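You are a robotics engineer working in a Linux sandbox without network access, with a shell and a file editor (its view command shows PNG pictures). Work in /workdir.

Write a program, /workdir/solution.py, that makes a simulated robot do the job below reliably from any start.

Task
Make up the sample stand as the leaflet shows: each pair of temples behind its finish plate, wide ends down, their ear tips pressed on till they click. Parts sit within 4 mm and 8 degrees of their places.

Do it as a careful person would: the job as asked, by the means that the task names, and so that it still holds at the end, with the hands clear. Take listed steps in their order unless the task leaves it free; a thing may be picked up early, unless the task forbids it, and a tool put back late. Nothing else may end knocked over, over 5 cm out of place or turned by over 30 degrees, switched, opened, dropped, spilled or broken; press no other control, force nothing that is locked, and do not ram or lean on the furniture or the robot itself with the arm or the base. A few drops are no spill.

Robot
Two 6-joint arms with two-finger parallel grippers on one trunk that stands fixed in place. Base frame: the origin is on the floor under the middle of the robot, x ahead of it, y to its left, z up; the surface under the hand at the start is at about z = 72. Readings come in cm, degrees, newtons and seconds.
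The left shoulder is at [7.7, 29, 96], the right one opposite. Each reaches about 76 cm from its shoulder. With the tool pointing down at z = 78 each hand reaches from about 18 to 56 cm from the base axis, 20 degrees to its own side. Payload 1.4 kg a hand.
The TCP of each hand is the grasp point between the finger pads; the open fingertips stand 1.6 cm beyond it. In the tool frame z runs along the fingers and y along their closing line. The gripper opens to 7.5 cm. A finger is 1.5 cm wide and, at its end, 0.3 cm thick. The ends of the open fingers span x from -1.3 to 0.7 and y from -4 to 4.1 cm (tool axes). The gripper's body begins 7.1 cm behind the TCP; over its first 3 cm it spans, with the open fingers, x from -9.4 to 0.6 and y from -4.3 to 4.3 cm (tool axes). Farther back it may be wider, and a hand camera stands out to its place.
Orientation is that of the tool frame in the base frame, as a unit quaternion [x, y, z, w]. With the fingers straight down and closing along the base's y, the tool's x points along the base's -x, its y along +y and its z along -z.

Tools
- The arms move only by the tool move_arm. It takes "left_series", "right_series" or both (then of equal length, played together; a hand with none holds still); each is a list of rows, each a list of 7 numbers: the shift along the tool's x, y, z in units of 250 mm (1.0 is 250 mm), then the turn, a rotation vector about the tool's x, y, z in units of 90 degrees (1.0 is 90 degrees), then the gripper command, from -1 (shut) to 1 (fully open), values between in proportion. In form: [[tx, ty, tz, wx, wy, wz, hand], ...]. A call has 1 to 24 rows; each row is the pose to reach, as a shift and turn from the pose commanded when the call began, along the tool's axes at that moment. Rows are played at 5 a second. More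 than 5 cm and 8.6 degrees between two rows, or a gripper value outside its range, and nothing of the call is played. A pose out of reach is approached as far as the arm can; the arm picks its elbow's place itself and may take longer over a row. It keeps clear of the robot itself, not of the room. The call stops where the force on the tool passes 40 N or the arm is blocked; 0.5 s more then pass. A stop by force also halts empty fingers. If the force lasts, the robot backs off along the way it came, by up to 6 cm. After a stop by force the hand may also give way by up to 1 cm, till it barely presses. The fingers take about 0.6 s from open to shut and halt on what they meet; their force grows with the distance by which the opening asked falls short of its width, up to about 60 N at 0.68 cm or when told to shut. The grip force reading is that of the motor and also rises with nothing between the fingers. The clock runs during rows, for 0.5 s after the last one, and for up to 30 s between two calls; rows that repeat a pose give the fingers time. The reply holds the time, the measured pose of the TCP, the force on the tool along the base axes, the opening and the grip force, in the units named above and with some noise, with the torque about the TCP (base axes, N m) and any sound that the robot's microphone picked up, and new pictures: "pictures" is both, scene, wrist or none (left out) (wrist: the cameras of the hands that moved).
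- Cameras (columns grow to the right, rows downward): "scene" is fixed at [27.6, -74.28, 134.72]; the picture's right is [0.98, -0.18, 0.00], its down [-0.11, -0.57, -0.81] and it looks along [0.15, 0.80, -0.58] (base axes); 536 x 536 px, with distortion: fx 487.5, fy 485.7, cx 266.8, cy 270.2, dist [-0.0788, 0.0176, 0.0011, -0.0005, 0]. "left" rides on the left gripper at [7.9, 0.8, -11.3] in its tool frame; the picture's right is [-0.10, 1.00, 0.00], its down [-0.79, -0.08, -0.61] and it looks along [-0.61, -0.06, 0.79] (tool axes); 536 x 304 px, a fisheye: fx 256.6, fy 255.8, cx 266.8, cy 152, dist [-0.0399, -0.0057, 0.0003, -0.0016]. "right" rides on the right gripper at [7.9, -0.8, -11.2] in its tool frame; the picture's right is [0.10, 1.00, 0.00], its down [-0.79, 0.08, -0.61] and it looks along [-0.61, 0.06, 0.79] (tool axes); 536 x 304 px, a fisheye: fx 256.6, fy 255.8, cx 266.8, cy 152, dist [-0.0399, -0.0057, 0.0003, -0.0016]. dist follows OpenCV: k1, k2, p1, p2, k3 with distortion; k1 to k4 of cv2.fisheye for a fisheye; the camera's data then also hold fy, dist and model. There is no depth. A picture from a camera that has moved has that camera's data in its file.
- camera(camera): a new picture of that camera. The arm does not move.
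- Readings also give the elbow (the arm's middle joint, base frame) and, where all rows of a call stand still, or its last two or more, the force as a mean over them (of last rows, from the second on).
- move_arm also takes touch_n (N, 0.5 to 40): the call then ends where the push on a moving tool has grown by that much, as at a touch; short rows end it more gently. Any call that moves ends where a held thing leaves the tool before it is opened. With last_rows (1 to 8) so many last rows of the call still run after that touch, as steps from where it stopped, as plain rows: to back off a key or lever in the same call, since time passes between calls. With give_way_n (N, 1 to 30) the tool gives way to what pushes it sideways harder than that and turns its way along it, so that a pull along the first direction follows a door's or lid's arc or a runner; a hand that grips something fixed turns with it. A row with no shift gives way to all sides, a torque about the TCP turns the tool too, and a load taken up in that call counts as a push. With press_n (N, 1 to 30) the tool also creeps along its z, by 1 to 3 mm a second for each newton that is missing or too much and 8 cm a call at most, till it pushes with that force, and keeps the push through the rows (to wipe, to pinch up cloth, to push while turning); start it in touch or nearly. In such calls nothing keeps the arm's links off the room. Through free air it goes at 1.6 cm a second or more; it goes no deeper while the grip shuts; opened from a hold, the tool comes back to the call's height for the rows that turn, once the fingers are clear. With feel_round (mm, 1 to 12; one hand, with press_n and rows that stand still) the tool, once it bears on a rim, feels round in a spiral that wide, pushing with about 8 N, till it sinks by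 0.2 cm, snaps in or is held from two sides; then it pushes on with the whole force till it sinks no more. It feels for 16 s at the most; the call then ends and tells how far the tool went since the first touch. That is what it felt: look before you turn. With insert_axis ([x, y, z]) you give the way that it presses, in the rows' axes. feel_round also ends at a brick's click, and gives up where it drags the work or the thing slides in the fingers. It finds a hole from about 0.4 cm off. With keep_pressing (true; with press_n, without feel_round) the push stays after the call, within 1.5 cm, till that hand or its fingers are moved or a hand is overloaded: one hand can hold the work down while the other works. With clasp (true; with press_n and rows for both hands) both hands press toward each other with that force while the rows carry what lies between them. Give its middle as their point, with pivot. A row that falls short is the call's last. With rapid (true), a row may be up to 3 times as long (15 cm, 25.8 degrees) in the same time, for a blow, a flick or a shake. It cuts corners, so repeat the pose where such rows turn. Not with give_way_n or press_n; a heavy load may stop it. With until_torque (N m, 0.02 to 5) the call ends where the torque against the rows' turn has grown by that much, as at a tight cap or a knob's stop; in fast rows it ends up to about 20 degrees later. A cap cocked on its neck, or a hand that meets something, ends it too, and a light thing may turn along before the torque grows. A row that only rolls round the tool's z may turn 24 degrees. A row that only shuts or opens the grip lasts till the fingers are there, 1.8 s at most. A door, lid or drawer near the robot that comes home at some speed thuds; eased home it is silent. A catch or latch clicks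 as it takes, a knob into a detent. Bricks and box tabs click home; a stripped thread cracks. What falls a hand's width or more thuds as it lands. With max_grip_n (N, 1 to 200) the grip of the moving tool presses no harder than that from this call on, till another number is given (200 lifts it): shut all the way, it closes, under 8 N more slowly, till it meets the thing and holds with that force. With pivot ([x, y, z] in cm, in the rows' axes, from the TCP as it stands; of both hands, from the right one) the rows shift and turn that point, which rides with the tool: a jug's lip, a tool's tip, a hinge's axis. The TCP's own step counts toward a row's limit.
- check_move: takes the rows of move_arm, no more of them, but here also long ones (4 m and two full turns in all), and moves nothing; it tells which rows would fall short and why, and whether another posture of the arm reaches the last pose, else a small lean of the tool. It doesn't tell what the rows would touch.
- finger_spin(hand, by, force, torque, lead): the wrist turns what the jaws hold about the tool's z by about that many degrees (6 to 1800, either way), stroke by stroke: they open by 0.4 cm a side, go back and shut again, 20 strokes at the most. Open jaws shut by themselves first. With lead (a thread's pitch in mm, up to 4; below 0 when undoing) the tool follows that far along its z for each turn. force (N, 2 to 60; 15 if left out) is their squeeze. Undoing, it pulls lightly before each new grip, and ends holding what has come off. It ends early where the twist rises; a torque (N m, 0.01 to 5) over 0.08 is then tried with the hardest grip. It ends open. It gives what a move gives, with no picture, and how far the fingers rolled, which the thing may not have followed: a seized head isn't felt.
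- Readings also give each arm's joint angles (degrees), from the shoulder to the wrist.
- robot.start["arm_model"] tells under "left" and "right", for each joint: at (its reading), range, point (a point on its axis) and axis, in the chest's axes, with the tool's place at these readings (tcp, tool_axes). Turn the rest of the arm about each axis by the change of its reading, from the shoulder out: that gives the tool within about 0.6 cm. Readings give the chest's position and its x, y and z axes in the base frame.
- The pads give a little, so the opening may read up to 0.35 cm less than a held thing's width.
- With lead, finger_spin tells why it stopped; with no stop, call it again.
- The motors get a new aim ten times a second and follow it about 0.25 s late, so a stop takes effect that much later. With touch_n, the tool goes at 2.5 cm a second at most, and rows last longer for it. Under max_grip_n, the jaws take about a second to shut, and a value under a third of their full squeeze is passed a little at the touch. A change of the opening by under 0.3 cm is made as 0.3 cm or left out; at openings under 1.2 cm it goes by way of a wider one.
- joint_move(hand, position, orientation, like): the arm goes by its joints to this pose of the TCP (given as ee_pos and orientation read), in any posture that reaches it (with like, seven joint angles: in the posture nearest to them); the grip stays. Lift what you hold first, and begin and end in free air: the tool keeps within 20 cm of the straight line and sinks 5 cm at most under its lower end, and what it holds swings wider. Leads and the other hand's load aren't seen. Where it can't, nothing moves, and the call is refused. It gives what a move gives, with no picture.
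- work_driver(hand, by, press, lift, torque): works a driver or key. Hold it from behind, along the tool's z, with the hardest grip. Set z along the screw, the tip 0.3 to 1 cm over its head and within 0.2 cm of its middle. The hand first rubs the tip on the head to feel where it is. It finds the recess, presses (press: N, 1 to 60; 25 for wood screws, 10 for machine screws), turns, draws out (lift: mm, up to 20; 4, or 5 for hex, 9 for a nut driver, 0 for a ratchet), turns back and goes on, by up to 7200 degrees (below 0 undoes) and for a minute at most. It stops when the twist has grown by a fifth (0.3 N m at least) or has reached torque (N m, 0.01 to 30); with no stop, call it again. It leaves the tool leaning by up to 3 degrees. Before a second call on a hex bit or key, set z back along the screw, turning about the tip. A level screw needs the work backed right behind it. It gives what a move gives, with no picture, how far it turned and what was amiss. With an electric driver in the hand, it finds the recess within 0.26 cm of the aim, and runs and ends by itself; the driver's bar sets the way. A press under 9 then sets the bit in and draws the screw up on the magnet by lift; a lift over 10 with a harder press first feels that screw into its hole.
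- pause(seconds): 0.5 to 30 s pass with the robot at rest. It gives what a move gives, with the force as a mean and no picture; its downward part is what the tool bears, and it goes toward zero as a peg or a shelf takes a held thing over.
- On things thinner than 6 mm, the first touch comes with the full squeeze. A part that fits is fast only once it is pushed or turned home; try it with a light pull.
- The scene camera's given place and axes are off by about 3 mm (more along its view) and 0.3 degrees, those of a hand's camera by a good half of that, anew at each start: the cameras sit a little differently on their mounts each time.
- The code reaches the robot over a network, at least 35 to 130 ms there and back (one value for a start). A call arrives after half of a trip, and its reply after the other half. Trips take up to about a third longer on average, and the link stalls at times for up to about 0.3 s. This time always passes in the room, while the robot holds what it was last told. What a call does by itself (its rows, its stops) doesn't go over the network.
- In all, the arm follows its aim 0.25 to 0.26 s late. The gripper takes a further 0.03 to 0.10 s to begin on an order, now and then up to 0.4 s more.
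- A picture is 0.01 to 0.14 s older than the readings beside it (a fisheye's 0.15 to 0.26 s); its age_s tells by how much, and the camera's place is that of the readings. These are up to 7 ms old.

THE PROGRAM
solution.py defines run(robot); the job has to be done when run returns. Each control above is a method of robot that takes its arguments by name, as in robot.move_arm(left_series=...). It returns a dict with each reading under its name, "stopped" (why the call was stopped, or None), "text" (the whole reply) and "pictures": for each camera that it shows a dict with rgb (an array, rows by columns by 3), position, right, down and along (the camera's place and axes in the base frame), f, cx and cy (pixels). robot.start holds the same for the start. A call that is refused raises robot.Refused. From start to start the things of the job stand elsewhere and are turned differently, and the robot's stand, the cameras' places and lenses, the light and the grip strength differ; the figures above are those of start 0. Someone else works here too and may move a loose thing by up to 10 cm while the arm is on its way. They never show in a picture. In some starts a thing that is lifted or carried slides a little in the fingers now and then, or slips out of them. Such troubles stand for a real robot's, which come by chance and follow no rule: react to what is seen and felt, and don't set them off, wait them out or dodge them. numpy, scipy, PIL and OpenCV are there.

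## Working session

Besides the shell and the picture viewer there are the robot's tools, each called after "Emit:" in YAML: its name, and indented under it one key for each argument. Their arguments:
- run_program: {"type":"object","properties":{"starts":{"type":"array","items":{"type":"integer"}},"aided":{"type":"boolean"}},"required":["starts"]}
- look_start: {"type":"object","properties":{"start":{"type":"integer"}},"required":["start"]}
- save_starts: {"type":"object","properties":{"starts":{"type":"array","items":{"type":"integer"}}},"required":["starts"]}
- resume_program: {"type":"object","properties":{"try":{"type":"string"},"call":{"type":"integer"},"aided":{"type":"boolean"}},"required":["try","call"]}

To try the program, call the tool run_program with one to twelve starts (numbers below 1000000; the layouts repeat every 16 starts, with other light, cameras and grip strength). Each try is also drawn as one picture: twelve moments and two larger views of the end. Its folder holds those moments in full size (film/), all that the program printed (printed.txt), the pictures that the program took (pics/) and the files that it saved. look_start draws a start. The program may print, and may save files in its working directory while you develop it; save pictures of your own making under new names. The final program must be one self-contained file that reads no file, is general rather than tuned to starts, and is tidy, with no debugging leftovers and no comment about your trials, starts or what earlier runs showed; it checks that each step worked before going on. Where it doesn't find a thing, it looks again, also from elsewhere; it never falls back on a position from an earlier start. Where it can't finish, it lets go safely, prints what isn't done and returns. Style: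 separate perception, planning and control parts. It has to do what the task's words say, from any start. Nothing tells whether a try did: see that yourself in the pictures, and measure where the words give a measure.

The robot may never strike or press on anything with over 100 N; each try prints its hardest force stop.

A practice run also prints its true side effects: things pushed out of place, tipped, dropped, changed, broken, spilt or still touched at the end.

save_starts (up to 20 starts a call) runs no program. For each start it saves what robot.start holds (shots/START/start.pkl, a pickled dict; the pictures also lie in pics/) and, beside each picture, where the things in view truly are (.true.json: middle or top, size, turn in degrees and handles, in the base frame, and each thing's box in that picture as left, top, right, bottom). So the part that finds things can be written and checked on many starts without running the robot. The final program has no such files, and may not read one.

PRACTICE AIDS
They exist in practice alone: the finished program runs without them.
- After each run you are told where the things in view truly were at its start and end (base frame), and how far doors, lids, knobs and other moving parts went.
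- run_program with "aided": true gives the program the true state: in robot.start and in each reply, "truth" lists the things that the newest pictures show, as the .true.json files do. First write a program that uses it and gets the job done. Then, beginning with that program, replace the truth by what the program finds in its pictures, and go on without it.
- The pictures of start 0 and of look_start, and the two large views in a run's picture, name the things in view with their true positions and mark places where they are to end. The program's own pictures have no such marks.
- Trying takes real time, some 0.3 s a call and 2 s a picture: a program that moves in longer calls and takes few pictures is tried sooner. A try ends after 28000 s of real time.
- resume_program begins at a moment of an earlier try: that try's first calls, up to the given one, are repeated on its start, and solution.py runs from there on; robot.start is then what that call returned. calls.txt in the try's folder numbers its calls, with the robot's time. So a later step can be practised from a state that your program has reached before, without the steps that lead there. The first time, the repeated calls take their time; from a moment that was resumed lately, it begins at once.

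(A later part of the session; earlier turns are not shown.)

```bash
cd /workdir; cat src/26_search.py src/30_planning.py
```

```text
# ======================================================================================
# Perception: searching the table
# ======================================================================================

CELL = 0.35
TABLE_GRID = np.stack(np.meshgrid(np.arange(12, 100, CELL), np.arange(-48, 54, CELL), [TABLE], indexing="ij"), -1)[:, :, 0]


class TopView:
    """A picture laid out over the table, at any height."""

    def __init__(self, world, picture, sought):
        self.world, self.picture = world, picture
        clear = np.ones(picture.rgb.shape[:2], np.uint8)
        back = inverse(world.cameras[picture.name].world)
        for owner, place, solids, _ in world.screens(picture.name):
            for solid in [] if owner is sought or owner in world.parts else solids:
                points = apply(back @ place, solid.filling)
                ahead = points[unit(points)[:, 2] > 0.3]
                if len(ahead):
                    cv2.fillConvexPoly(clear, cv2.convexHull(picture.project(ahead).astype(np.int32)), 0)
        self.clear = cv2.erode(clear, np.ones((3, 3)))

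    def evidence(self, height, measure):
        """A measure of the colours seen at a height; not a number where they are hidden."""
        pixels = self.world.pixels(self.picture, TABLE_GRID + height * Z).astype(np.float32)
        shown = self.picture.inside(pixels) & (cv2.remap(self.clear, pixels, None, cv2.INTER_NEAREST) > 0)
        return np.where(shown, measure(self.picture.at(pixels)), np.nan).astype(np.float32)

    def colour(self, height, name):
        return self.evidence(height, lambda colours: likeness(colours, name))


def patch(length, depth, y=0):
    """Points that fill a rectangle."""
    return np.reshape(np.stack(np.meshgrid(np.arange(-length / 2, length / 2 + 0.01, CELL / 2),
                                           y + np.arange(-depth / 2, depth / 2 + 0.01, CELL / 2)), -1), (-1, 2))


def border(length, depth, width):
    """Points around a rectangle."""
    points = patch(length + 2 * width, depth + 2 * width)
    return points[(np.abs(points) > (length / 2 + 0.2, depth / 2 + 0.2)).any(1)]


def stand_clues(view):
    """Clues are a map of evidence, points of the thing at which to take its mean, and a weight."""
    tan = np.minimum(view.colour(0.4, "tan"), view.colour(LOWER_TIER, "tan"))
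    return [(np.nan_to_num(tan, nan=0.4), patch(*STAND_SIZE), 1), (np.nan_to_num(tan), border(*STAND_SIZE, 2), -1)]


def leaflet_clues(view):
    clues = []
    for height in (1.0, 7.0):
        white = np.nan_to_num(view.colour(height, "white"), nan=0.3)
        clues += [(white, patch(41, 1.2, 0.58 * height), 0.5), (white, patch(46, 1, 0.58 * height)[[0, 4, -5, -1]], -0.15)]
    return clues + [(np.nan_to_num(view.colour(0, "grey")) - np.nan_to_num(view.colour(0, "white")), patch(42, 1.5, -1.3), 0.4)]


def rack_clues(view, kind, parts):
    length, depth, height = kind.rack_size
    light = np.nan_to_num(view.evidence(height, lambda c: np.clip(c[..., 0], -0.1, 0.3) / 0.3 * likeness(c, "grey")))
    clues = [(light, patch(length, depth), 0.4), (light, border(length, depth, 1.2), -0.4)]
    heights = np.linspace(height + 0.7, min(RACK_FLOOR + kind.length - 0.4, 8), 5)
    columns = []
    for name in set(kind.colours):
        column = np.mean([np.nan_to_num(view.colour(z, name)) for z in heights], 0)
        columns.append(cv2.dilate(column - cv2.blur(column, (9, 9)), np.ones((3, 3) if kind is TEMPLE else (1, 1))))
    footprint = patch(kind.width - 0.6, 0) if kind is PLATE else np.zeros((1, 2))
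    if parts:
        clues.append((np.max(columns, 0), np.vstack([footprint + part.seat.local[:2, 3] for part in parts]),
                      1.5 * len(parts) / len(kind.holes)))
    return clues


def best_places(clues, headings, count):
    """The likeliest poses on the table."""
    best, heading_of = np.full(TABLE_GRID.shape[:2], -np.inf), np.zeros(TABLE_GRID.shape[:2])
    for angle in headings:
        score = 0
        for evidence, points, weight in clues:
            cells = np.round(points @ about(2, angle)[:2, :2].T / CELL).astype(int)
            reach = np.abs(cells).max(0)
            kernel = np.zeros(2 * reach + 1, np.float32)
            np.add.at(kernel, tuple((cells + reach).T), weight / len(cells))
            score = score + cv2.filter2D(evidence, -1, kernel, borderType=cv2.BORDER_CONSTANT)
        heading_of[score > best] = angle
        best = np.maximum(best, score)
    places = []
    for _ in range(count):
        cell = np.unravel_index(np.argmax(best), best.shape)
        places.append(pose(TABLE_GRID[cell], about(2, heading_of[cell])))
        best[np.linalg.norm(TABLE_GRID - TABLE_GRID[cell], axis=2) < 1.8] = -np.inf
    return places


def candidates(world, picture, fixture):
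    """Poses that a fixture may have, going by the colours in one picture."""
    view = TopView(world, picture, fixture)
    if fixture is world.leaflet:
        return best_places(leaflet_clues(view), range(-135, -44, 3), 2)
    clues = stand_clues(view) if fixture is world.stand else rack_clues(view, fixture.kind, world.contents(fixture))
    places = best_places(clues, range(-180, 0, 3), 1 if fixture is world.stand else 3)
    if fixture is world.stand and not fixture.known:
        return places + [place @ HALF_TURN for place in places]
    if fixture.known:
        return [place if place[:3, 0] @ fixture.world[:3, 0] > 0 else place @ HALF_TURN for place in places]
    return places


def colour_fit(world, picture, part):
    """How well each of its kind's colours fits a part in its rack; None if it is hidden."""
    kind = part.kind
    heights = np.linspace(part.seat.depth + 0.35, min(part.seat.depth + 4, kind.length - 0.2), 12)
    spread = (-1.7, 0, 1.7) if kind is PLATE else (0,)
    points = apply(part.world, [(x, 0, z) for x in spread for z in heights])
    points = points[world.in_sight(picture, points, 0.03, [part])]
    if len(points) < 4:
        return None
    colours = world.colours_at(picture, points)
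    return {name: likeness(colours, name).mean() for name in kind.colours}


def name_colours(world, picture, rack):
    """Deals out the colours among the parts in a rack so that they fit best."""
    parts = world.contents(rack)
    names = [part.colour for part in parts]
    fits = [colour_fit(world, picture, part) or dict.fromkeys(names, 0.1) for part in parts]
    table = np.reshape([[fit[name] for name in names] for fit in fits], (len(parts), len(parts)))
    for part, index in zip(parts, linear_sum_assignment(table, maximize=True)[1]):
        part.colour = names[index]


def colour_agreement(world, picture, rack):
    """For each part in view in a rack, how well its colour fits."""
    fits = [(part, colour_fit(world, picture, part)) for part in world.contents(rack)]
    return [fit[part.colour] for part, fit in fits if fit]


def slot_darkness(world, picture):
    """How much darker the stand is at its plate slots than at the same places on the other tier."""
    shades = []
    for y, z in ((-ROW, LOWER_TIER), (ROW, UPPER_TIER)):
        points = apply(world.stand.world, [(x + step, y, z) for x in COLUMN.values() for step in (-0.7, 0, 0.7)])
        points = points[world.in_sight(picture, points, 0.03, [world.stand])]
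        across = [world.colours_at(picture, points + step * world.stand.world[:3, 1])[:, 0] for step in np.arange(-0.6, 0.7, 0.15)]
        shades.append(np.mean(np.max(across, 0) - np.min(across, 0)) if len(points) else 0)
    return shades[0] - shades[1]


def fit_from(world, picture, fixture, place):
    """Takes a fixture to be seen at about this pose and fits it. Gives its support."""
    belief, camera = world.belief, world.cameras[picture.name]
    if not fixture.found:
        fixture.local, fixture.found = place, True
        belief.forget(fixture, (8, 8, 0, 0, 0, 15))
    half = fixture.shape.solids[0].points[:, 0].max()
    ends = np.repeat([(-half, 0, 0), (half, 0, 0)], 2, 0)
    sight = unit(apply(place, ends[::2]) - camera.world[:3, 3])
    level = unit(np.cross(sight, Z))
    across = np.stack([level, np.cross(sight, level)], 1).reshape(4, 3)
    gaps = ((apply(place, ends) - apply(fixture.world, ends)) * across).sum(1)
    belief.observe(belief.sensitivity(fixture, camera, apply(fixture.world, ends), across), gaps, 0.3 + 0.07 * half)
    return world.fit(picture, [fixture], (30, 10, 3)).get(fixture)


def conviction(world, picture, fixture, support):
    """How well a fitted fixture agrees with the picture; from 1 on it counts as found."""
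    if fixture is world.leaflet:
        return min(support.mean / 0.6, support.count / 55)
    if fixture is world.stand:
        shown = support.mean > 0.5 and support.count > 200
        return shown * (support.mean / 0.5 if fixture.known else slot_darkness(world, picture) / 0.15)
    if not fixture.known:
        name_colours(world, picture, fixture)
    colours = np.mean(colour_agreement(world, picture, fixture) or [0 if world.contents(fixture) else 0.7])
    return (support.count > 100 and colours >= 0.7) * support.mean * colours / 0.33


def locate(world, picture, fixture):
    """Searches a picture for a fixture. Tells whether it was found."""
    belief = world.belief
    before = best = belief.snapshot()
    bar = 1
    for place in candidates(world, picture, fixture):
        support = fit_from(world, picture, fixture, place)
        score = conviction(world, picture, fixture, support) if support else 0
        if score > bar:
            best, bar = belief.snapshot(), score
        belief.restore(before)
    belief.restore(best)
    return bar > 1
# ======================================================================================
# Planning
# ======================================================================================

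ARM_MARGIN = 2.5
ABOVE_ALL = 87.5
GRASP_DEPTHS = {TEMPLE: (2.6, 4.2, 5.2), TIP: (2.2,), PLATE: (1.15,)}
STOPOVER_COST = 4
STEADY_ELBOW = 75  # a straighter arm makes small moves less well
TRUNK = Solid(corners((-20, -46, 0), (16.5, 46, 85.3)))
PARK = {side: np.array([-45, 18, 83, 78, 90, 0.0]) for side in SIDES}


def link_spheres(world, side, joints):
    """The links from the elbow to the wrist, as centres and radii."""
    tool = world.tools[side]
    points = apply(tool.parent.world, chain(side, joints + tool.offsets)[1])
    centres = np.vstack([np.linspace(points[2], points[3], 7), points[4]])
    return np.column_stack([centres, np.full(len(centres), 4.2)])


class Room:
    """The obstacles for one arm; with alone, the other arm is taken to be out of the way."""

    def __init__(self, world, side, without=(), alone=False):
        self.world, self.side = world, side
        self.floor = TABLE if all(fixture.found for fixture in (world.stand, *world.racks.values())) else ABOVE_ALL
        things = [(frame.shape, frame.world) for frame in world.things
                  if frame not in without and frame.parent is not world.tools[side]]
        self.points = np.vstack([np.column_stack([apply(place, shape.spheres[:, :3]), shape.spheres[:, 3]])
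                                 for shape, place in things] + [np.zeros((0, 4))])
        self.solids = [(solid, inverse(place)) for shape, place in things for solid in shape.solids]
        if not alone:
            other = world.tools[OTHER[side]]
            hand = apply(other.world, np.vstack([solid.filling for solid in gripper_solids(other.opening)]))
            spheres = np.vstack([link_spheres(world, other.side, other.joints), np.pad(hand, ((0, 0), (0, 1)))])
            self.points = np.vstack([self.points, spheres + (0, 0, 0, ARM_MARGIN)])
            self.solids += [(solid, inverse(other.world)) for solid in gripper_solids(other.opening)]

    def hand_clearance(self, place, opening, limit=2.5):
        """The gap between the gripper and anything else, up to a limit."""
        local = apply(inverse(place), self.points[:, :3])
        gap = limit
        for solid in gripper_solids(opening):
            reach = gap + self.points[:, 3:]
            near = ((local > solid.points.min(0) - reach) & (local < solid.points.max(0) + reach)).all(1)
            body = apply(place, solid.filling)
            gap = min(gap, body[:, 2].min() - self.floor, TRUNK.distance(body).min(),
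                      np.min(solid.distance(local[near]) - self.points[near, 3], initial=limit))
        return gap

    def load_clearance(self, shape, place):
        points = apply(place, shape.spheres[:, :3])
        gaps = [solid.distance(apply(back, points)) for solid, back in self.solids] + [points[:, 2] - self.floor]
        return (np.min(gaps, 0) - shape.spheres[:, 3]).min()

    def clearance(self, joints, opening, load=None):
        place = self.world.tool_at(self.side, joints)
        links = link_spheres(self.world, self.side, joints)
        gaps = cdist(links[:, :3], self.points[:, :3]) - links[:, 3:] - self.points[:, 3]
        gap = min(self.hand_clearance(place, opening), np.min(gaps, initial=np.inf), (links[:, 2] - links[:, 3]).min() - self.floor)
        if load:
            gap = min(gap, self.load_clearance(load.shape, place @ load.local))
        return gap


class Grasp:
    """How a hand holds a part: the tool's pose in the part's frame, and the opening on the way to it.

    The depth is how far the fingers' ends lie below the part's top.
    """

    def __init__(self, kind, side, yaw, pitch, depth):
        self.side, self.yaw, self.pitch, self.depth = side, yaw, pitch, depth
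        by_edges = yaw % 180 == 90
        rotation = about(2, yaw) @ about(1, -pitch) @ POINTING_DOWN
        self.tool = pose(-rotation @ PAD, rotation)
        finger_end = apply(self.tool, [(0.6, 0, 1.6), (-0.55, 0, 1.6), (-1.5, 0, 0.7)])[:, 2].min()
        self.tool = raised(self.tool, kind.length - depth - finger_end)
        self.span = kind.width if by_edges else kind.thickness
        if kind is TEMPLE and by_edges:
            self.span = 2 * np.interp(kind.length - depth, *kind.shape.sections.T[:2])
        self.opening = self.span + (0.8 if kind is PLATE and by_edges else 1.3)
        sight = apply(inverse(self.tool), -0.5 * Z) - CAMERA_MOUNT[side][:3, 3]
        out_of_view = max(9 - np.degrees(np.arctan2(-sight[0], sight[2])), 0)
        self.cost = (((pitch - 15) / 40) ** 2 + 0.15 * (GRASP_DEPTHS[kind][-1] - depth) + 0.4 * out_of_view
                     + 0.8 * (kind is TEMPLE and not by_edges))

    def __str__(self):
        return f"{self.side} hand, yaw {self.yaw}, pitch {self.pitch}, depth {self.depth}"


@functools.cache
def grasps_of(kind):
    return [Grasp(kind, *choice) for choice in itertools.product(SIDES, (0, 90, 180, 270), range(-40, 76, 4), GRASP_DEPTHS[kind])]


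def stance_cost(room, place, grasp, strictness=1):
    """How awkward it is to come down to this pose of the tool and work there; inf if it can't be done."""
    rise = max(grasp.depth + 1.2, 4)
    joints = [room.world.joints_to(room.side, raised(place, height)) for height in (0, rise)]
    spare = min(joint_room(q) for q in joints)
    if spare < 3.5 * strictness:
        return np.inf
    gap = 2.5
    for height, opening in itertools.product(np.linspace(0, rise, 4), (grasp.opening, grasp.span)):
        gap = room.hand_clearance(raised(place, height), opening, gap)
        if gap <= 0.15 * strictness:
            return np.inf
    return 6 / spare + 0.6 / gap + (max(STEADY_ELBOW - joints[0][2], 0) / 28) ** 2


class Transfers:
    """What it costs to take one part from seat to seat, with each grasp of its kind."""

    def __init__(self, world, part):
        self.world, self.part, self.grasps = world, part, grasps_of(part.kind)
        self.rooms = {side: Room(world, side, [part], alone=True) for side in SIDES}
        self.stance = functools.cache(self.stance)

    def stance(self, seat, turned, grasp):
        place = self.part.world if seat is self.part.seat else seat.world
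        return stance_cost(self.rooms[grasp.side], place @ self.part.kind.facings[turned] @ grasp.tool, grasp)

    def between(self, origin, seat):
        """Grasps that work at both seats, each with its cost."""
        options = [(grasp.cost + self.stance(origin, 0, grasp)
                    + min(self.stance(seat, turned, grasp) for turned in range(len(self.part.kind.facings))), grasp)
                   for grasp in self.grasps if self.stance(origin, 0, grasp) < np.inf]
        return [option for option in options if option[0] < np.inf]

    def stopovers(self, seat):
        """Free seats in which the part could be gripped anew, each with the cost of going on to the seat."""
        free = [other for other in self.world.seats
                if other.kind is seat.kind and other is not seat and not self.world.part_in(other)]
        return [(other, STOPOVER_COST + min(cost for cost, _ in options))
                for other in free for options in [self.between(other, seat)] if options]


def picks_for(world, seat):
    """Ways to fetch a part for a seat, best first: cost, part and grasp."""
    tables = [Transfers(world, part) for part in world.parts
              if part.kind is seat.kind and part.seat and part.colour == seat.colour != part.seat.colour]
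    picks = [(cost, table.part, grasp) for table in tables for cost, grasp in table.between(table.part.seat, seat)]
    if min((pick[0] for pick in picks), default=np.inf) > STOPOVER_COST + 4:
        picks += [(cost + onward, table.part, grasp) for table in tables for other, onward in table.stopovers(seat)
                  for cost, grasp in table.between(table.part.seat, other)]
    return sorted(picks, key=lambda pick: pick[0])


def destination(world, part, grasp, seat):
    """Where and facing which way to put a held part: in its seat, else where it can be gripped anew; or None."""
    room = Room(world, grasp.side, alone=True)

    def best(options):
        ways = [(onward + stance_cost(room, other.world @ facing @ inverse(part.local), grasp, 0.5), other, facing)
                for other, onward in options for facing in part.kind.facings]
        return min((way for way in ways if way[0] < np.inf), key=lambda way: way[0], default=None)

    way = best([(seat, 0)]) or best(Transfers(world, part).stopovers(seat))
    return way and way[1:]


def line_to(world, side, start, end, spacing=1.0):
    """Joint angles along a straight move of the tool, or None if it leaves the arm's reach."""
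    shift, spin = end[:3, 3] - start[:3, 3], turn_of(end @ inverse(start))
    count = int(np.ceil(max(np.linalg.norm(shift) / spacing, np.linalg.norm(spin) / 5, 1)))
    path = [world.joints_to(side, pose(start[:3, 3] + share * shift, turn(share * spin) @ start[:3, :3]))
            for share in np.arange(1, count + 1) / count]
    return path if min(joint_room(q) for q in path) > 0.5 else None


def route(room, start, goal, opening, load=None):
    """Legs of joint way points from start to goal that keep clear of everything, or None."""
    world, side = room.world, room.side
    ends = [(world.tool_at(side, q)[:3, 3], room.clearance(q, opening, load)) for q in (start, goal)]

    def wanted(joints):
        point = world.tool_at(side, joints)[:3, 3]
        return min(2.2, *(gap - 0.15 + 0.22 * max(np.linalg.norm(point - end) - 1.5, 0) for end, gap in ends))

    def free(a, b):
        shares = np.linspace(0, 1, 2 + int(np.abs(b - a).max() / 1.5))[1:]
        steps = [a + share * (b - a) for share in shares]
        return all(room.clearance(q, opening, load) >= wanted(q) for q in steps[::6] + steps)

    def rises(joints, gap):
        """Ways up from an end, which draw back toward the shoulder where the arm has to."""
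        ways = [[joints]]
        for _ in range(14):
            for retreat, lean in itertools.product((0, 0.5, 1.2), (0, 3)):
                place = raised(world.tool_at(side, ways[-1][-1]), 1.5)
                inward = unit((shoulder(side) - place[:3, 3]) * (1, 1, 0))
                step = world.joints_to(side, pose(place[:3, 3] + retreat * inward, turn(lean * np.cross(Z, inward)) @ place[:3, :3]))
                if joint_room(step) > min(4, joint_room(joints)) and room.clearance(step, opening, load) > min(gap - 0.3, 1.5):
                    ways.append(ways[-1] + [step])
                    break
        return ways[::-2]

    if free(start, goal):
        return [[goal]]
    pairs = sorted(itertools.product(rises(start, ends[0][1]), rises(goal, ends[1][1])), key=lambda pair: len(pair[0] + pair[1]))
    for up, down in pairs:
        if free(up[-1], down[-1]):
            return [leg for leg in (up[1:], down[-1:], down[-2::-1]) if leg]
    random = np.random.default_rng(0)
    for _ in range(150):
        up, down = pairs[random.integers(len(pairs))]
        middle = (up[-1] + down[-1]) / 2 + random.normal((0, -12, 0, 0, 0, 0), 14)
        if joint_room(middle) > 2 and free(up[-1], middle) and free(middle, down[-1]):
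            return [leg for leg in (up[1:], [middle], down[-1:], down[-2::-1]) if leg]
    return None


def viewpoint(room, target, distance, swing=0):
    """Joint angles from which the hand's camera has the target in the clear part of its picture, or None."""
    offset = target - shoulder(room.side)
    for pitch in range(0, 75, 3):
        rotation = about(2, np.degrees(np.arctan2(offset[1], offset[0])) + swing) @ about(1, -pitch) @ POINTING_DOWN
        eye = target - distance * rotation @ about(1, -24) @ Z
        joints = room.world.joints_to(room.side, pose(eye - rotation @ CAMERA_MOUNT[room.side][:3, 3], rotation))
        if joint_room(joints) > 5 and room.clearance(joints, 7.5) > 2.4:
            return joints
    return None


def vantage(room, points, subjects, rival):
    """Joint angles from which the hand's camera sees points clear of all but the subjects, or None.

    The view should cross the one from the rival eye, so that the two together tell depth.
    """
    world, target = room.world, points.mean(0)
    options = []
    for azimuth, elevation, distance in itertools.product(range(-180, 180, 6), (18, 28, 38, 50), (21, 26, 32, 39)):
        rotation = about(2, azimuth) @ about(1, elevation - 62) @ POINTING_DOWN
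        sight = rotation @ about(1, -28) @ Z
        eye = target - distance * sight
        joints = world.joints_to(room.side, pose(eye - rotation @ CAMERA_MOUNT[room.side][:3, 3], rotation))
        if joint_room(joints) > 5 and joints[2] > 38:
            crossing = abs(np.cross(unit(sight * (1, 1, 0)), unit((target - rival) * (1, 1, 0)))[2])
            travel = np.abs(joints - world.tools[room.side].joints).max()
            options.append((distance / 25 / np.clip(crossing, 0.01, 0.87) + elevation / 150 + travel / 250, eye, joints))
    screens = [(inverse(place), solids, owner) for owner, place, solids, _ in world.screens(room.side)
               if owner not in subjects and owner is not world.tools[room.side]]

    def hidden(eye):
        beyond = points + 8 * unit(points - eye)
        return sum(np.any([solid.hides(apply(back, eye), apply(back, beyond if slim else points), 0.25 * slim)
                           for solid in solids], 0)
                   for back, solids, owner in screens for slim in [isinstance(owner.shape, Rod)]).astype(bool).mean()

    best, least = None, np.inf
    for cost, eye, joints in sorted(options, key=lambda option: option[0]):
        if cost >= least:
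            break
        if room.clearance(joints, 7.5) > 2.4:
            cost += 4 * hidden(eye)
            if cost < least:
                best, least = joints, cost
    return best
```

```bash
cd /workdir; cat src/40_control.py src/50_hand.py
```

```text
# ======================================================================================
# Control
# ======================================================================================

# Friction makes a moving joint trail its aim, and weight makes it sag. A joint stays put under a
# short pulse of its aim up to a threshold (first row: downward in angle), and follows a share of the rest.
LAG = np.array([0.38, 0.2, 0.39, 0.68, 0.75, 0.63])
LAG_PER_LEVER = np.array([0, 0.027, 0.015, 0.02, 0, 0])
SAG = np.array([0, 0.05, 0.05, 0, 0, 0])
PULSE_THRESHOLD = np.array([[1.45, 1.8, 1.85, 1.9, 0.75, 1.25], [1.45, 1.35, 1.3, 1.4, 0.9, 1.3]])  # in lags
PULSE_SHARE = np.array([0.27, 0.65, 0.8, 0.65, 0.27, 0.37])
SMALLEST_STEP = np.array([0.1, 0.3, 0.15, 0.15, 0.05, 0.08])
LARGEST_PULSE = np.array([0.4, 0.9, 0.8, 0.8, 0.45, 0.5])
STEP_SCATTER = np.array([0.13, 0.22, 0.14, 0.14, 0.05, 0.09])
STIFFNESS = np.radians([80, 80, 80, 10, 10, 10])  # N m for each degree


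class Arm:
    """Moves one arm in joint angles, making up for its friction."""

    def __init__(self, robot, world, side):
        self.robot, self.world, self.side = robot, world, side
        self.tool = world.tools[side]
        self.threshold = PULSE_THRESHOLD.copy()
        self.opening = 7.5
        self.sounds = []
        self.take_in(robot.start)
        self.aim = self.tool.joints

    @property
    def joints(self):
        return self.tool.joints

    def take_in(self, reply):
        side = self.side
        self.sounds.append(str(reply.get("heard", "")))
        read = pose(reply[side + "_ee_pos"], Rotation.from_quat(reply[side + "_orientation"]).as_matrix())
        joints = np.delete(reply[side + "_joint angles"], 2)
        tool = forward(side, joints)
        gap = np.r_[read[:3, 3] - tool[:3, 3], turn_of(read @ inverse(tool))]
        weights = np.array([60] * 3 + [12] * 3)
        model = np.vstack([weights[:, None] * jacobian(side, joints, tool[:3, 3]), 20 * np.eye(6)])
        self.world.read_joints(side, joints + np.linalg.lstsq(model, np.r_[weights * gap, np.zeros(6)], rcond=None)[0])
        self.tool.opening = max(reply[side + "_grip_width"], 0)

    def lag(self, joints):
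        """How far each joint trails its aim; friction grows with the weight that a joint bears."""
        levers = np.degrees(jacobian(self.side, joints, forward(self.side, joints)[:3, 3])[2])
        return LAG + LAG_PER_LEVER * np.abs(levers)

    def anchor(self):
        """Commands the pose that the arm has, so that its aim is known."""
        self.aim = np.clip(self.joints, JOINT_RANGE[:, 0] + 1, JOINT_RANGE[:, 1] - 1)
        place = forward(self.side, self.aim)
        self.take_in(self.robot.joint_move(hand=self.side, position=place[:3, 3].tolist(),
                                           orientation=Rotation.from_matrix(place[:3, :3]).as_quat().tolist()))

    def play(self, aims):
        """Sends rows of joint aims, putting in more where they lie too far apart."""
        rows, last, swing = [], self.aim, self.joints[0]
        for aim in np.clip(aims, JOINT_RANGE[:, 0] - (0, 0, 5, 0, 0, 0), JOINT_RANGE[:, 1]):
            move = inverse(forward(self.side, last)) @ forward(self.side, aim)
            count = int(max(np.linalg.norm(move[:3, 3]) / 4.7, np.linalg.norm(turn_of(move)) / 8.2)) + 1
            rows += list(np.linspace(last, aim, count + 1)[1:])
            last = aim
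        batches = np.array_split(rows, int(np.ceil(len(rows) / 24)))
        for batch in batches:
            back = inverse(forward(self.side, self.aim))
            moves = [back @ forward(self.side, aim) for aim in batch]
            series = [np.r_[move[:3, 3] / 25, turn_of(move) / 90, self.opening / 3.75 - 1].tolist() for move in moves]
            reply = self.robot.move_arm(**{self.side + "_series": series})
            self.take_in(reply)
            self.aim = batch[-1]
            if reply["stopped"] or "out of reach" in reply["text"]:
                self.aim = self.joints
                raise Trouble(reply["stopped"] or f"the {self.side} arm fell short")
        if np.abs(np.array(rows)[:, 0] - swing).max() < LAG[0] / 2:
            self.tool.correct(np.r_[swing - self.joints[0], np.zeros(5)])  # the first motor only moved within its backlash

    def follow(self, legs, speed=3.8):
        """Moves along legs of joint way points, speed cm a row at most, and comes to rest at the end of each."""
        path = [self.joints]
        for leg in legs:
            path += list(paced(self.side, np.array([path[-1], *leg]), speed))
        aims, resting, way = [], path[0].copy(), np.zeros(6)
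        for joints in path[1:]:
            lag = self.lag(joints)
            moved = np.abs(joints - resting) > 0.2 * lag
            way = np.where(moved, np.sign(joints - resting), way)
            resting = np.where(moved, joints, resting)
            aims.append(joints + way * lag - SAG)
        self.play(aims + [aims[-1]] * 2 + [path[-1] - SAG])

    def step(self, change):
        """A small move: held aims for the joints that go far, pulses for the others."""
        start, way, lag = self.joints, np.sign(change), self.lag(self.joints)
        far = np.abs(change) > LARGEST_PULSE
        index = (way > 0).astype(int), np.arange(6)
        held = change + way * lag
        pulse = way * lag * self.threshold[index] + change / PULSE_SHARE
        rows = [0 * change, np.where(far, held, pulse)] + [np.where(far, held, change)] * (3 if far.any() else 0) + [change]
        self.play(start - SAG + rows)
        missed = way * (change - (self.joints - start))
        self.threshold[index] += np.where(far, 0, np.clip(0.4 * missed / PULSE_SHARE, -0.2, 0.2) / lag)
        self.threshold = np.clip(self.threshold, 0.7 * PULSE_THRESHOLD, 1.35 * PULSE_THRESHOLD)

    def home_in(self, goal, scale, tries=6):
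        """Steps until scale @ (goal - joints) is under 1 in size. Gives that size."""
        for attempt in range(tries + 1):
            gap = scale @ (goal - self.joints)
            if np.linalg.norm(gap) < 1 or attempt == tries:
                break
            change = best_step(scale, gap)
            if not change.any():
                break
            self.step(change)
        return np.linalg.norm(gap)

    def rest(self, rows=2):
        self.play([self.joints - SAG] * rows)

    def set_opening(self, opening):
        self.opening = opening
        self.rest(6 if opening == 0 else 3)

    def press(self, point, force):
        """Pushes straight down through a point (in the arm's own frame) with a force, then eases off."""
        start = self.joints
        wind_up = -np.degrees(jacobian(self.side, start + self.tool.offsets, point)[2]) * force / 100 / STIFFNESS
        friction = np.clip(wind_up, -self.lag(start), self.lag(start))
        with contextlib.suppress(Trouble):  # a long wind-up ends the call as a blocked arm
            self.play([start - SAG + friction + share * wind_up for share in (0.3, 0.6, 1, 1, 1, 0.6, 0.2)])
        self.rest()


def paced(side, points, speed):
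    """Rows of joint angles through way points. They start and stop gently, so that the arm does not swing."""
    places = [forward(side, q) for q in points]
    moves = [inverse(a) @ b for a, b in zip(places, places[1:])]
    lengths = [max(np.linalg.norm(move[:3, 3]), np.linalg.norm(turn_of(move)) / 1.9, np.abs(change).max() / 2.5) + 1e-6
               for move, change in zip(moves, np.diff(points, axis=0))]
    along = np.r_[0, np.cumsum(lengths)]
    pace = np.convolve(np.ones(int(np.ceil(along[-1] / speed))), (0.7, 1, 1, 0.7))
    stations = np.cumsum(pace) / pace.sum() * along[-1]
    return np.column_stack([np.interp(stations, along, angles) for angles in points.T])


def best_step(scale, gap):
    """The joint step that is expected to leave the least of a scaled gap; few joints scatter less."""
    best, least = np.zeros(6), gap @ gap
    for chosen in itertools.product((False, True), repeat=6):
        chosen = np.array(chosen)
        columns = scale[:, chosen]
        change = np.zeros(6)
        change[chosen] = np.linalg.solve(columns.T @ columns + 0.05 * np.eye(chosen.sum()), columns.T @ gap)
        change = np.sign(change) * np.maximum(np.abs(change), SMALLEST_STEP)
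        scatter = chosen * (0.6 * STEP_SCATTER + 0.1 * np.minimum(np.abs(change), 1))
        cost = ((gap - scale @ change) ** 2).sum() + ((scale * scatter) ** 2).sum()
        if cost < least:
            best, least = change, cost
    return best


# ======================================================================================
# Control: what a hand can do
# ======================================================================================

HOVER = 0.45
PRESSES = (14, 18, 22)
SLIDE = np.array([0.2, 0.03, 0.2, 0.5, 3, 1])


class Hand:
    """An arm with its gripper and camera, steered by what the cameras see."""

    def __init__(self, robot, world, side):
        self.robot, self.world, self.side = robot, world, side
        self.arm, self.tool = Arm(robot, world, side), world.tools[side]
        self.other = self.load = self.grasp = None

    def picture(self):
        """A picture taken with the arm at rest."""
        eye = (forward(self.side, self.arm.joints) @ CAMERA_MOUNT[self.side])[:3, 3]
        for _ in range(4):
            data = self.robot.camera(camera=self.side)["pictures"][self.side]
            drift, eye = np.linalg.norm(data["position"] - eye), np.array(data["position"])
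            if drift < 0.075:
                break
            self.robot.pause(seconds=0.5)
        return self.world.receive(self.side, data)

    def look(self, *subjects):
        """Improves the belief with a new picture. Gives the support for the first subject, if that is in view."""
        try:
            return self.world.track(self.picture(), subjects).get(subjects[0])
        except Gone:
            self.world.belief.doubt(self.tool, [0.5] * 6)
            return self.world.track(self.picture(), subjects, (30, 10, 3)).get(subjects[0])

    def expect(self, part, *others):
        support = self.look(part, *others)
        if support and support.count >= 15 and support.mean < 0.1:
            raise Trouble(f"the {part} is not to be seen where it should be")

    def joints_to(self, place):
        joints = self.world.joints_to(self.side, place)
        if joint_room(joints) < 0.5:
            raise Trouble(f"the {self.side} hand does not reach that far")
        return joints

    def way_to(self, joints):
        room, opening = Room(self.world, self.side), self.tool.opening
        alone = Room(self.world, self.side, alone=True).clearance(joints, opening, self.load)
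        if room.clearance(joints, opening, self.load) < min(alone, 2.4) - 0.01:
            return None
        return route(room, self.arm.joints, joints, opening, self.load)

    def travel(self, joints):
        """Goes to joint angles through free air; the other hand makes room if it has to."""
        way = self.way_to(joints)
        if not way and not self.other.load:
            self.other.arm.follow(self.other.way_to(PARK[self.other.side]) or [[self.other.arm.joints]])
            way = self.way_to(joints)
        if not way:
            raise Trouble(f"the {self.side} hand has no free way")
        self.arm.follow(way)

    def line(self, place, speed=1.2):
        way = line_to(self.world, self.side, self.tool.world, place)
        if not way:
            raise Trouble(f"the {self.side} hand does not reach that far")
        self.arm.follow([way], speed)

    def motions(self, joints, point):
        """How a degree at each joint shifts a point of the tool and turns the tool."""
        joints = joints + self.tool.offsets
        return jacobian(self.side, joints, apply(forward(self.side, joints), point))

    def settle(self, place, point, flat, up, tries=4):
        """Brings the tool to a pose, so that a point of it is within the given distances of its own."""
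        joints = self.joints_to(place)
        self.arm.home_in(joints, self.motions(joints, point) / np.array([[flat, flat, up, 2, 2, 2.5]]).T, tries)

    def back_off(self, height):
        """Rises straight up, as far as that is free and within reach."""
        room, opening = Room(self.world, self.side), self.tool.opening
        room.floor = TABLE
        least = min(room.clearance(self.arm.joints, opening), 0.5) - 0.2
        for rise in np.arange(height, 0, -1):
            way = line_to(self.world, self.side, self.tool.world, raised(self.tool.world, rise))
            if way and joint_room(way[-1]) > 3 and all(room.clearance(joints, opening) > least for joints in way):
                return self.arm.follow([way], 1.5)

    def pick(self, part, grasp):
        """Takes a part out of its seat."""
        def above(height):
            return raised(part.world @ grasp.tool, height)

        neighbours = [other for other in self.world.parts if other.parent is part.parent and other is not part]
        self.arm.set_opening(grasp.opening)
        self.travel(self.joints_to(above(grasp.depth + 1.2)))
        self.world.loosen(part.seat.fixture)
        self.expect(part, *neighbours)
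        self.settle(above(grasp.depth + 0.9), PAD, 0.15, 0.5)
        self.expect(part, *neighbours)
        self.line(above(0))
        for _ in range(4):
            self.expect(part)
            miss = np.abs(apply(inverse(part.world), apply(self.tool.world, PAD)) - apply(grasp.tool, PAD))
            if (miss < (0.15, 0.15, 0.22)).all():
                break
            self.settle(above(0), PAD, 0.08, 0.15)
        self.arm.set_opening(0)
        if not self.grips(grasp):
            self.arm.set_opening(grasp.opening)
            raise Trouble(f"the fingers missed the {part}")
        seat, self.load, self.grasp = part.seat, part, grasp
        self.world.take_into(part, self.tool)
        self.line(raised(self.tool.world, seat.depth + 2.1), 1)
        self.world.loosen(seat.fixture)
        self.find_load()

    def grips(self, grasp):
        return max(grasp.span - 0.4, 0.04) < self.tool.opening < grasp.span + 0.3

    def check_grip(self):
        if not self.grips(self.grasp):
            part, self.load = self.load, None
            part.local, part.parent, part.lost = part.world, None, True
            raise Trouble(f"the {part} has left the fingers")

    def find_load(self):
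        """Sees how the held part sits in the fingers; it may have slid."""
        belief = self.world.belief
        self.check_grip()
        belief.doubt_about(self.load, self.tool.world @ pose(PAD), SLIDE)
        self.expect(self.load)

    def watch_from(self, seat):
        """Goes where its camera sees a seat from another side than the other hand's. Tells whether it got there."""
        heights = np.linspace(-2.5, 3, 8) if seat.kind is TIP else np.linspace(0.2, 3, 6)
        points = apply(seat.world, np.outer(seat.depth + heights, Z))
        subjects = [self.other.load] + [seat.frame] * (seat.kind is TIP)
        joints = vantage(Room(self.world, self.side), points, subjects, self.world.cameras[self.other.side].world[:3, 3])
        if joints is None:
            return False
        if self.arm.opening < 7.5:
            self.arm.set_opening(7.5)
        way = self.way_to(joints)
        if way:
            self.arm.follow(way)
        return bool(way)

    def let_go(self, seat):
        part = self.load
        self.arm.set_opening(self.grasp.opening)
        self.world.settle_into(part, seat)
        self.load = None
        self.world.loosen(seat.fixture)
        self.line(raised(self.tool.world, self.grasp.depth + 1.2))
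        self.expect(part, *[frame for frame in part.lineage()[1:] if isinstance(frame, Part)])


class Fitting:
    """Puts a held part into a seat, watched by both hands' cameras."""

    def __init__(self, hand, seat, facing):
        self.hand, self.seat, self.facing = hand, seat, facing
        self.world, self.arm, self.part = hand.world, hand.arm, hand.load
        self.onto_temple = isinstance(seat.frame, Part)
        self.temples = [other for other in self.world.contents(seat.fixture) if self.onto_temple and other.kind is TEMPLE
                        and np.linalg.norm((other.world - seat.world)[:2, 3]) < 4.5]
        self.watched = False

    def above(self, height, offset=(0, 0)):
        """The tool's pose with the part's foot at a height over the mouth."""
        return self.seat.world @ pose((*offset, self.seat.depth + height)) @ self.facing @ inverse(self.part.local)

    @property
    def foot(self):
        """Where the part's foot is, from the middle of the mouth."""
        return apply(inverse(self.seat.world), self.part.world[:3, 3]) - self.seat.depth * Z

    def look(self):
        belief = self.world.belief
        self.hand.check_grip()
        if self.onto_temple:
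            belief.doubt(self.seat.frame, (0, 0, 0, 0.4, 0.4, 0))
        belief.doubt_about(self.part, self.hand.tool.world @ pose(PAD), SLIDE / 10)
        self.hand.expect(self.part, *self.temples)
        if self.watched:
            self.hand.other.look(self.part, *self.temples)

    def run(self):
        hand = self.hand
        hand.travel(hand.joints_to(self.above(2)))
        self.world.loosen(self.seat.fixture)
        self.watched = hand.other.watch_from(self.seat)
        hand.find_load()
        if self.watched:
            hand.other.look(self.part, *self.temples)
        for offset in ((0, 0), (0, 0), (0, 0.17), (0, -0.17)):
            hand.line(self.above(HOVER + 0.4))
            self.look()
            self.hover(offset)
            if self.dip():
                break
            hand.line(raised(hand.tool.world, 0.8 - self.foot[2]))
        else:
            raise Trouble(f"the {self.part} did not go in")
        if self.onto_temple:
            self.press_on()
        else:
            self.push_home()
        hand.let_go(self.seat)

    def hover(self, offset):
        """Comes to rest over the mouth, so that lowering the shoulder alone leads into it."""
        for attempt in range(6):
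            goal = self.hand.joints_to(self.above(-0.05, offset))
            motions = self.hand.motions(goal, self.part.local[:3, 3])
            goal[1] += HOVER / motions[2, 1]
            motions[:2] -= np.outer(motions[:2, 1] / motions[2, 1], motions[2])
            scale = motions / np.array([[0.06, 0.06, 0.3] + [1.5 if self.part.kind is PLATE else 2.5] * 3]).T
            self.gap = scale @ (goal - self.arm.joints)
            if np.linalg.norm(self.gap) < 1.35 + 0.15 * attempt:
                return
            self.arm.home_in(goal, scale)
            self.look()

    def dip(self):
        """Lowers the shoulder. Tells whether the foot went into the mouth."""
        rate = self.hand.motions(self.arm.joints, self.part.local[:3, 3])[2, 1]
        for beyond in (0.75, 1.0, 1.2):
            self.arm.follow([[self.arm.joints - np.eye(6)[1] * (self.foot[2] + beyond) / rate]])
            if self.foot[2] < -0.55:
                break
        self.look()
        if self.foot[2] < -0.35:
            return np.linalg.norm(self.foot[:2]) < 0.3
        if not self.onto_temple:
            self.world.rest_on(self.part, self.seat)
        return False

    def push_home(self):
        for beyond in (0.1, 0.6, 1.0):
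            self.hand.line(self.above(-self.seat.depth - beyond), 0.7)
            self.look()
            if self.foot[2] < 0.3 - self.seat.depth:
                return
        raise Trouble(f"the {self.part} does not go home")

    def press_on(self):
        """Brings the temple upright by the held ear tip, and presses that on till it clicks."""
        hand, temple, tip = self.hand, self.seat.frame, self.part
        self.arm.sounds.clear()
        hand.line(self.above(-1.3), 0.6)
        self.look()
        if np.linalg.norm(self.foot[:2]) > 0.27:
            raise Trouble(f"the {tip} missed its temple")
        home = temple.seat.world @ self.seat.local @ self.facing @ inverse(tip.local)
        hand.line(raised(home, 0.5), 0.5)
        hand.settle(raised(home, 0.4), tip.local[:3, 3], 0.1, 0.3, 3)
        hand.line(raised(home, -1.1), 0.5)
        if (hand.tool.world - home)[2, 3] < -0.5:
            raise Trouble(f"the {tip} went past its temple")
        temple.local = temple.seat.local
        for force in PRESSES:
            if "snap" not in "".join(self.arm.sounds):
                self.arm.press(apply(inverse(hand.tool.parent.world), temple.world[:3, 3]), force)
        if "snap" not in "".join(self.arm.sounds):
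            raise Trouble(f"the {tip} did not click")
```

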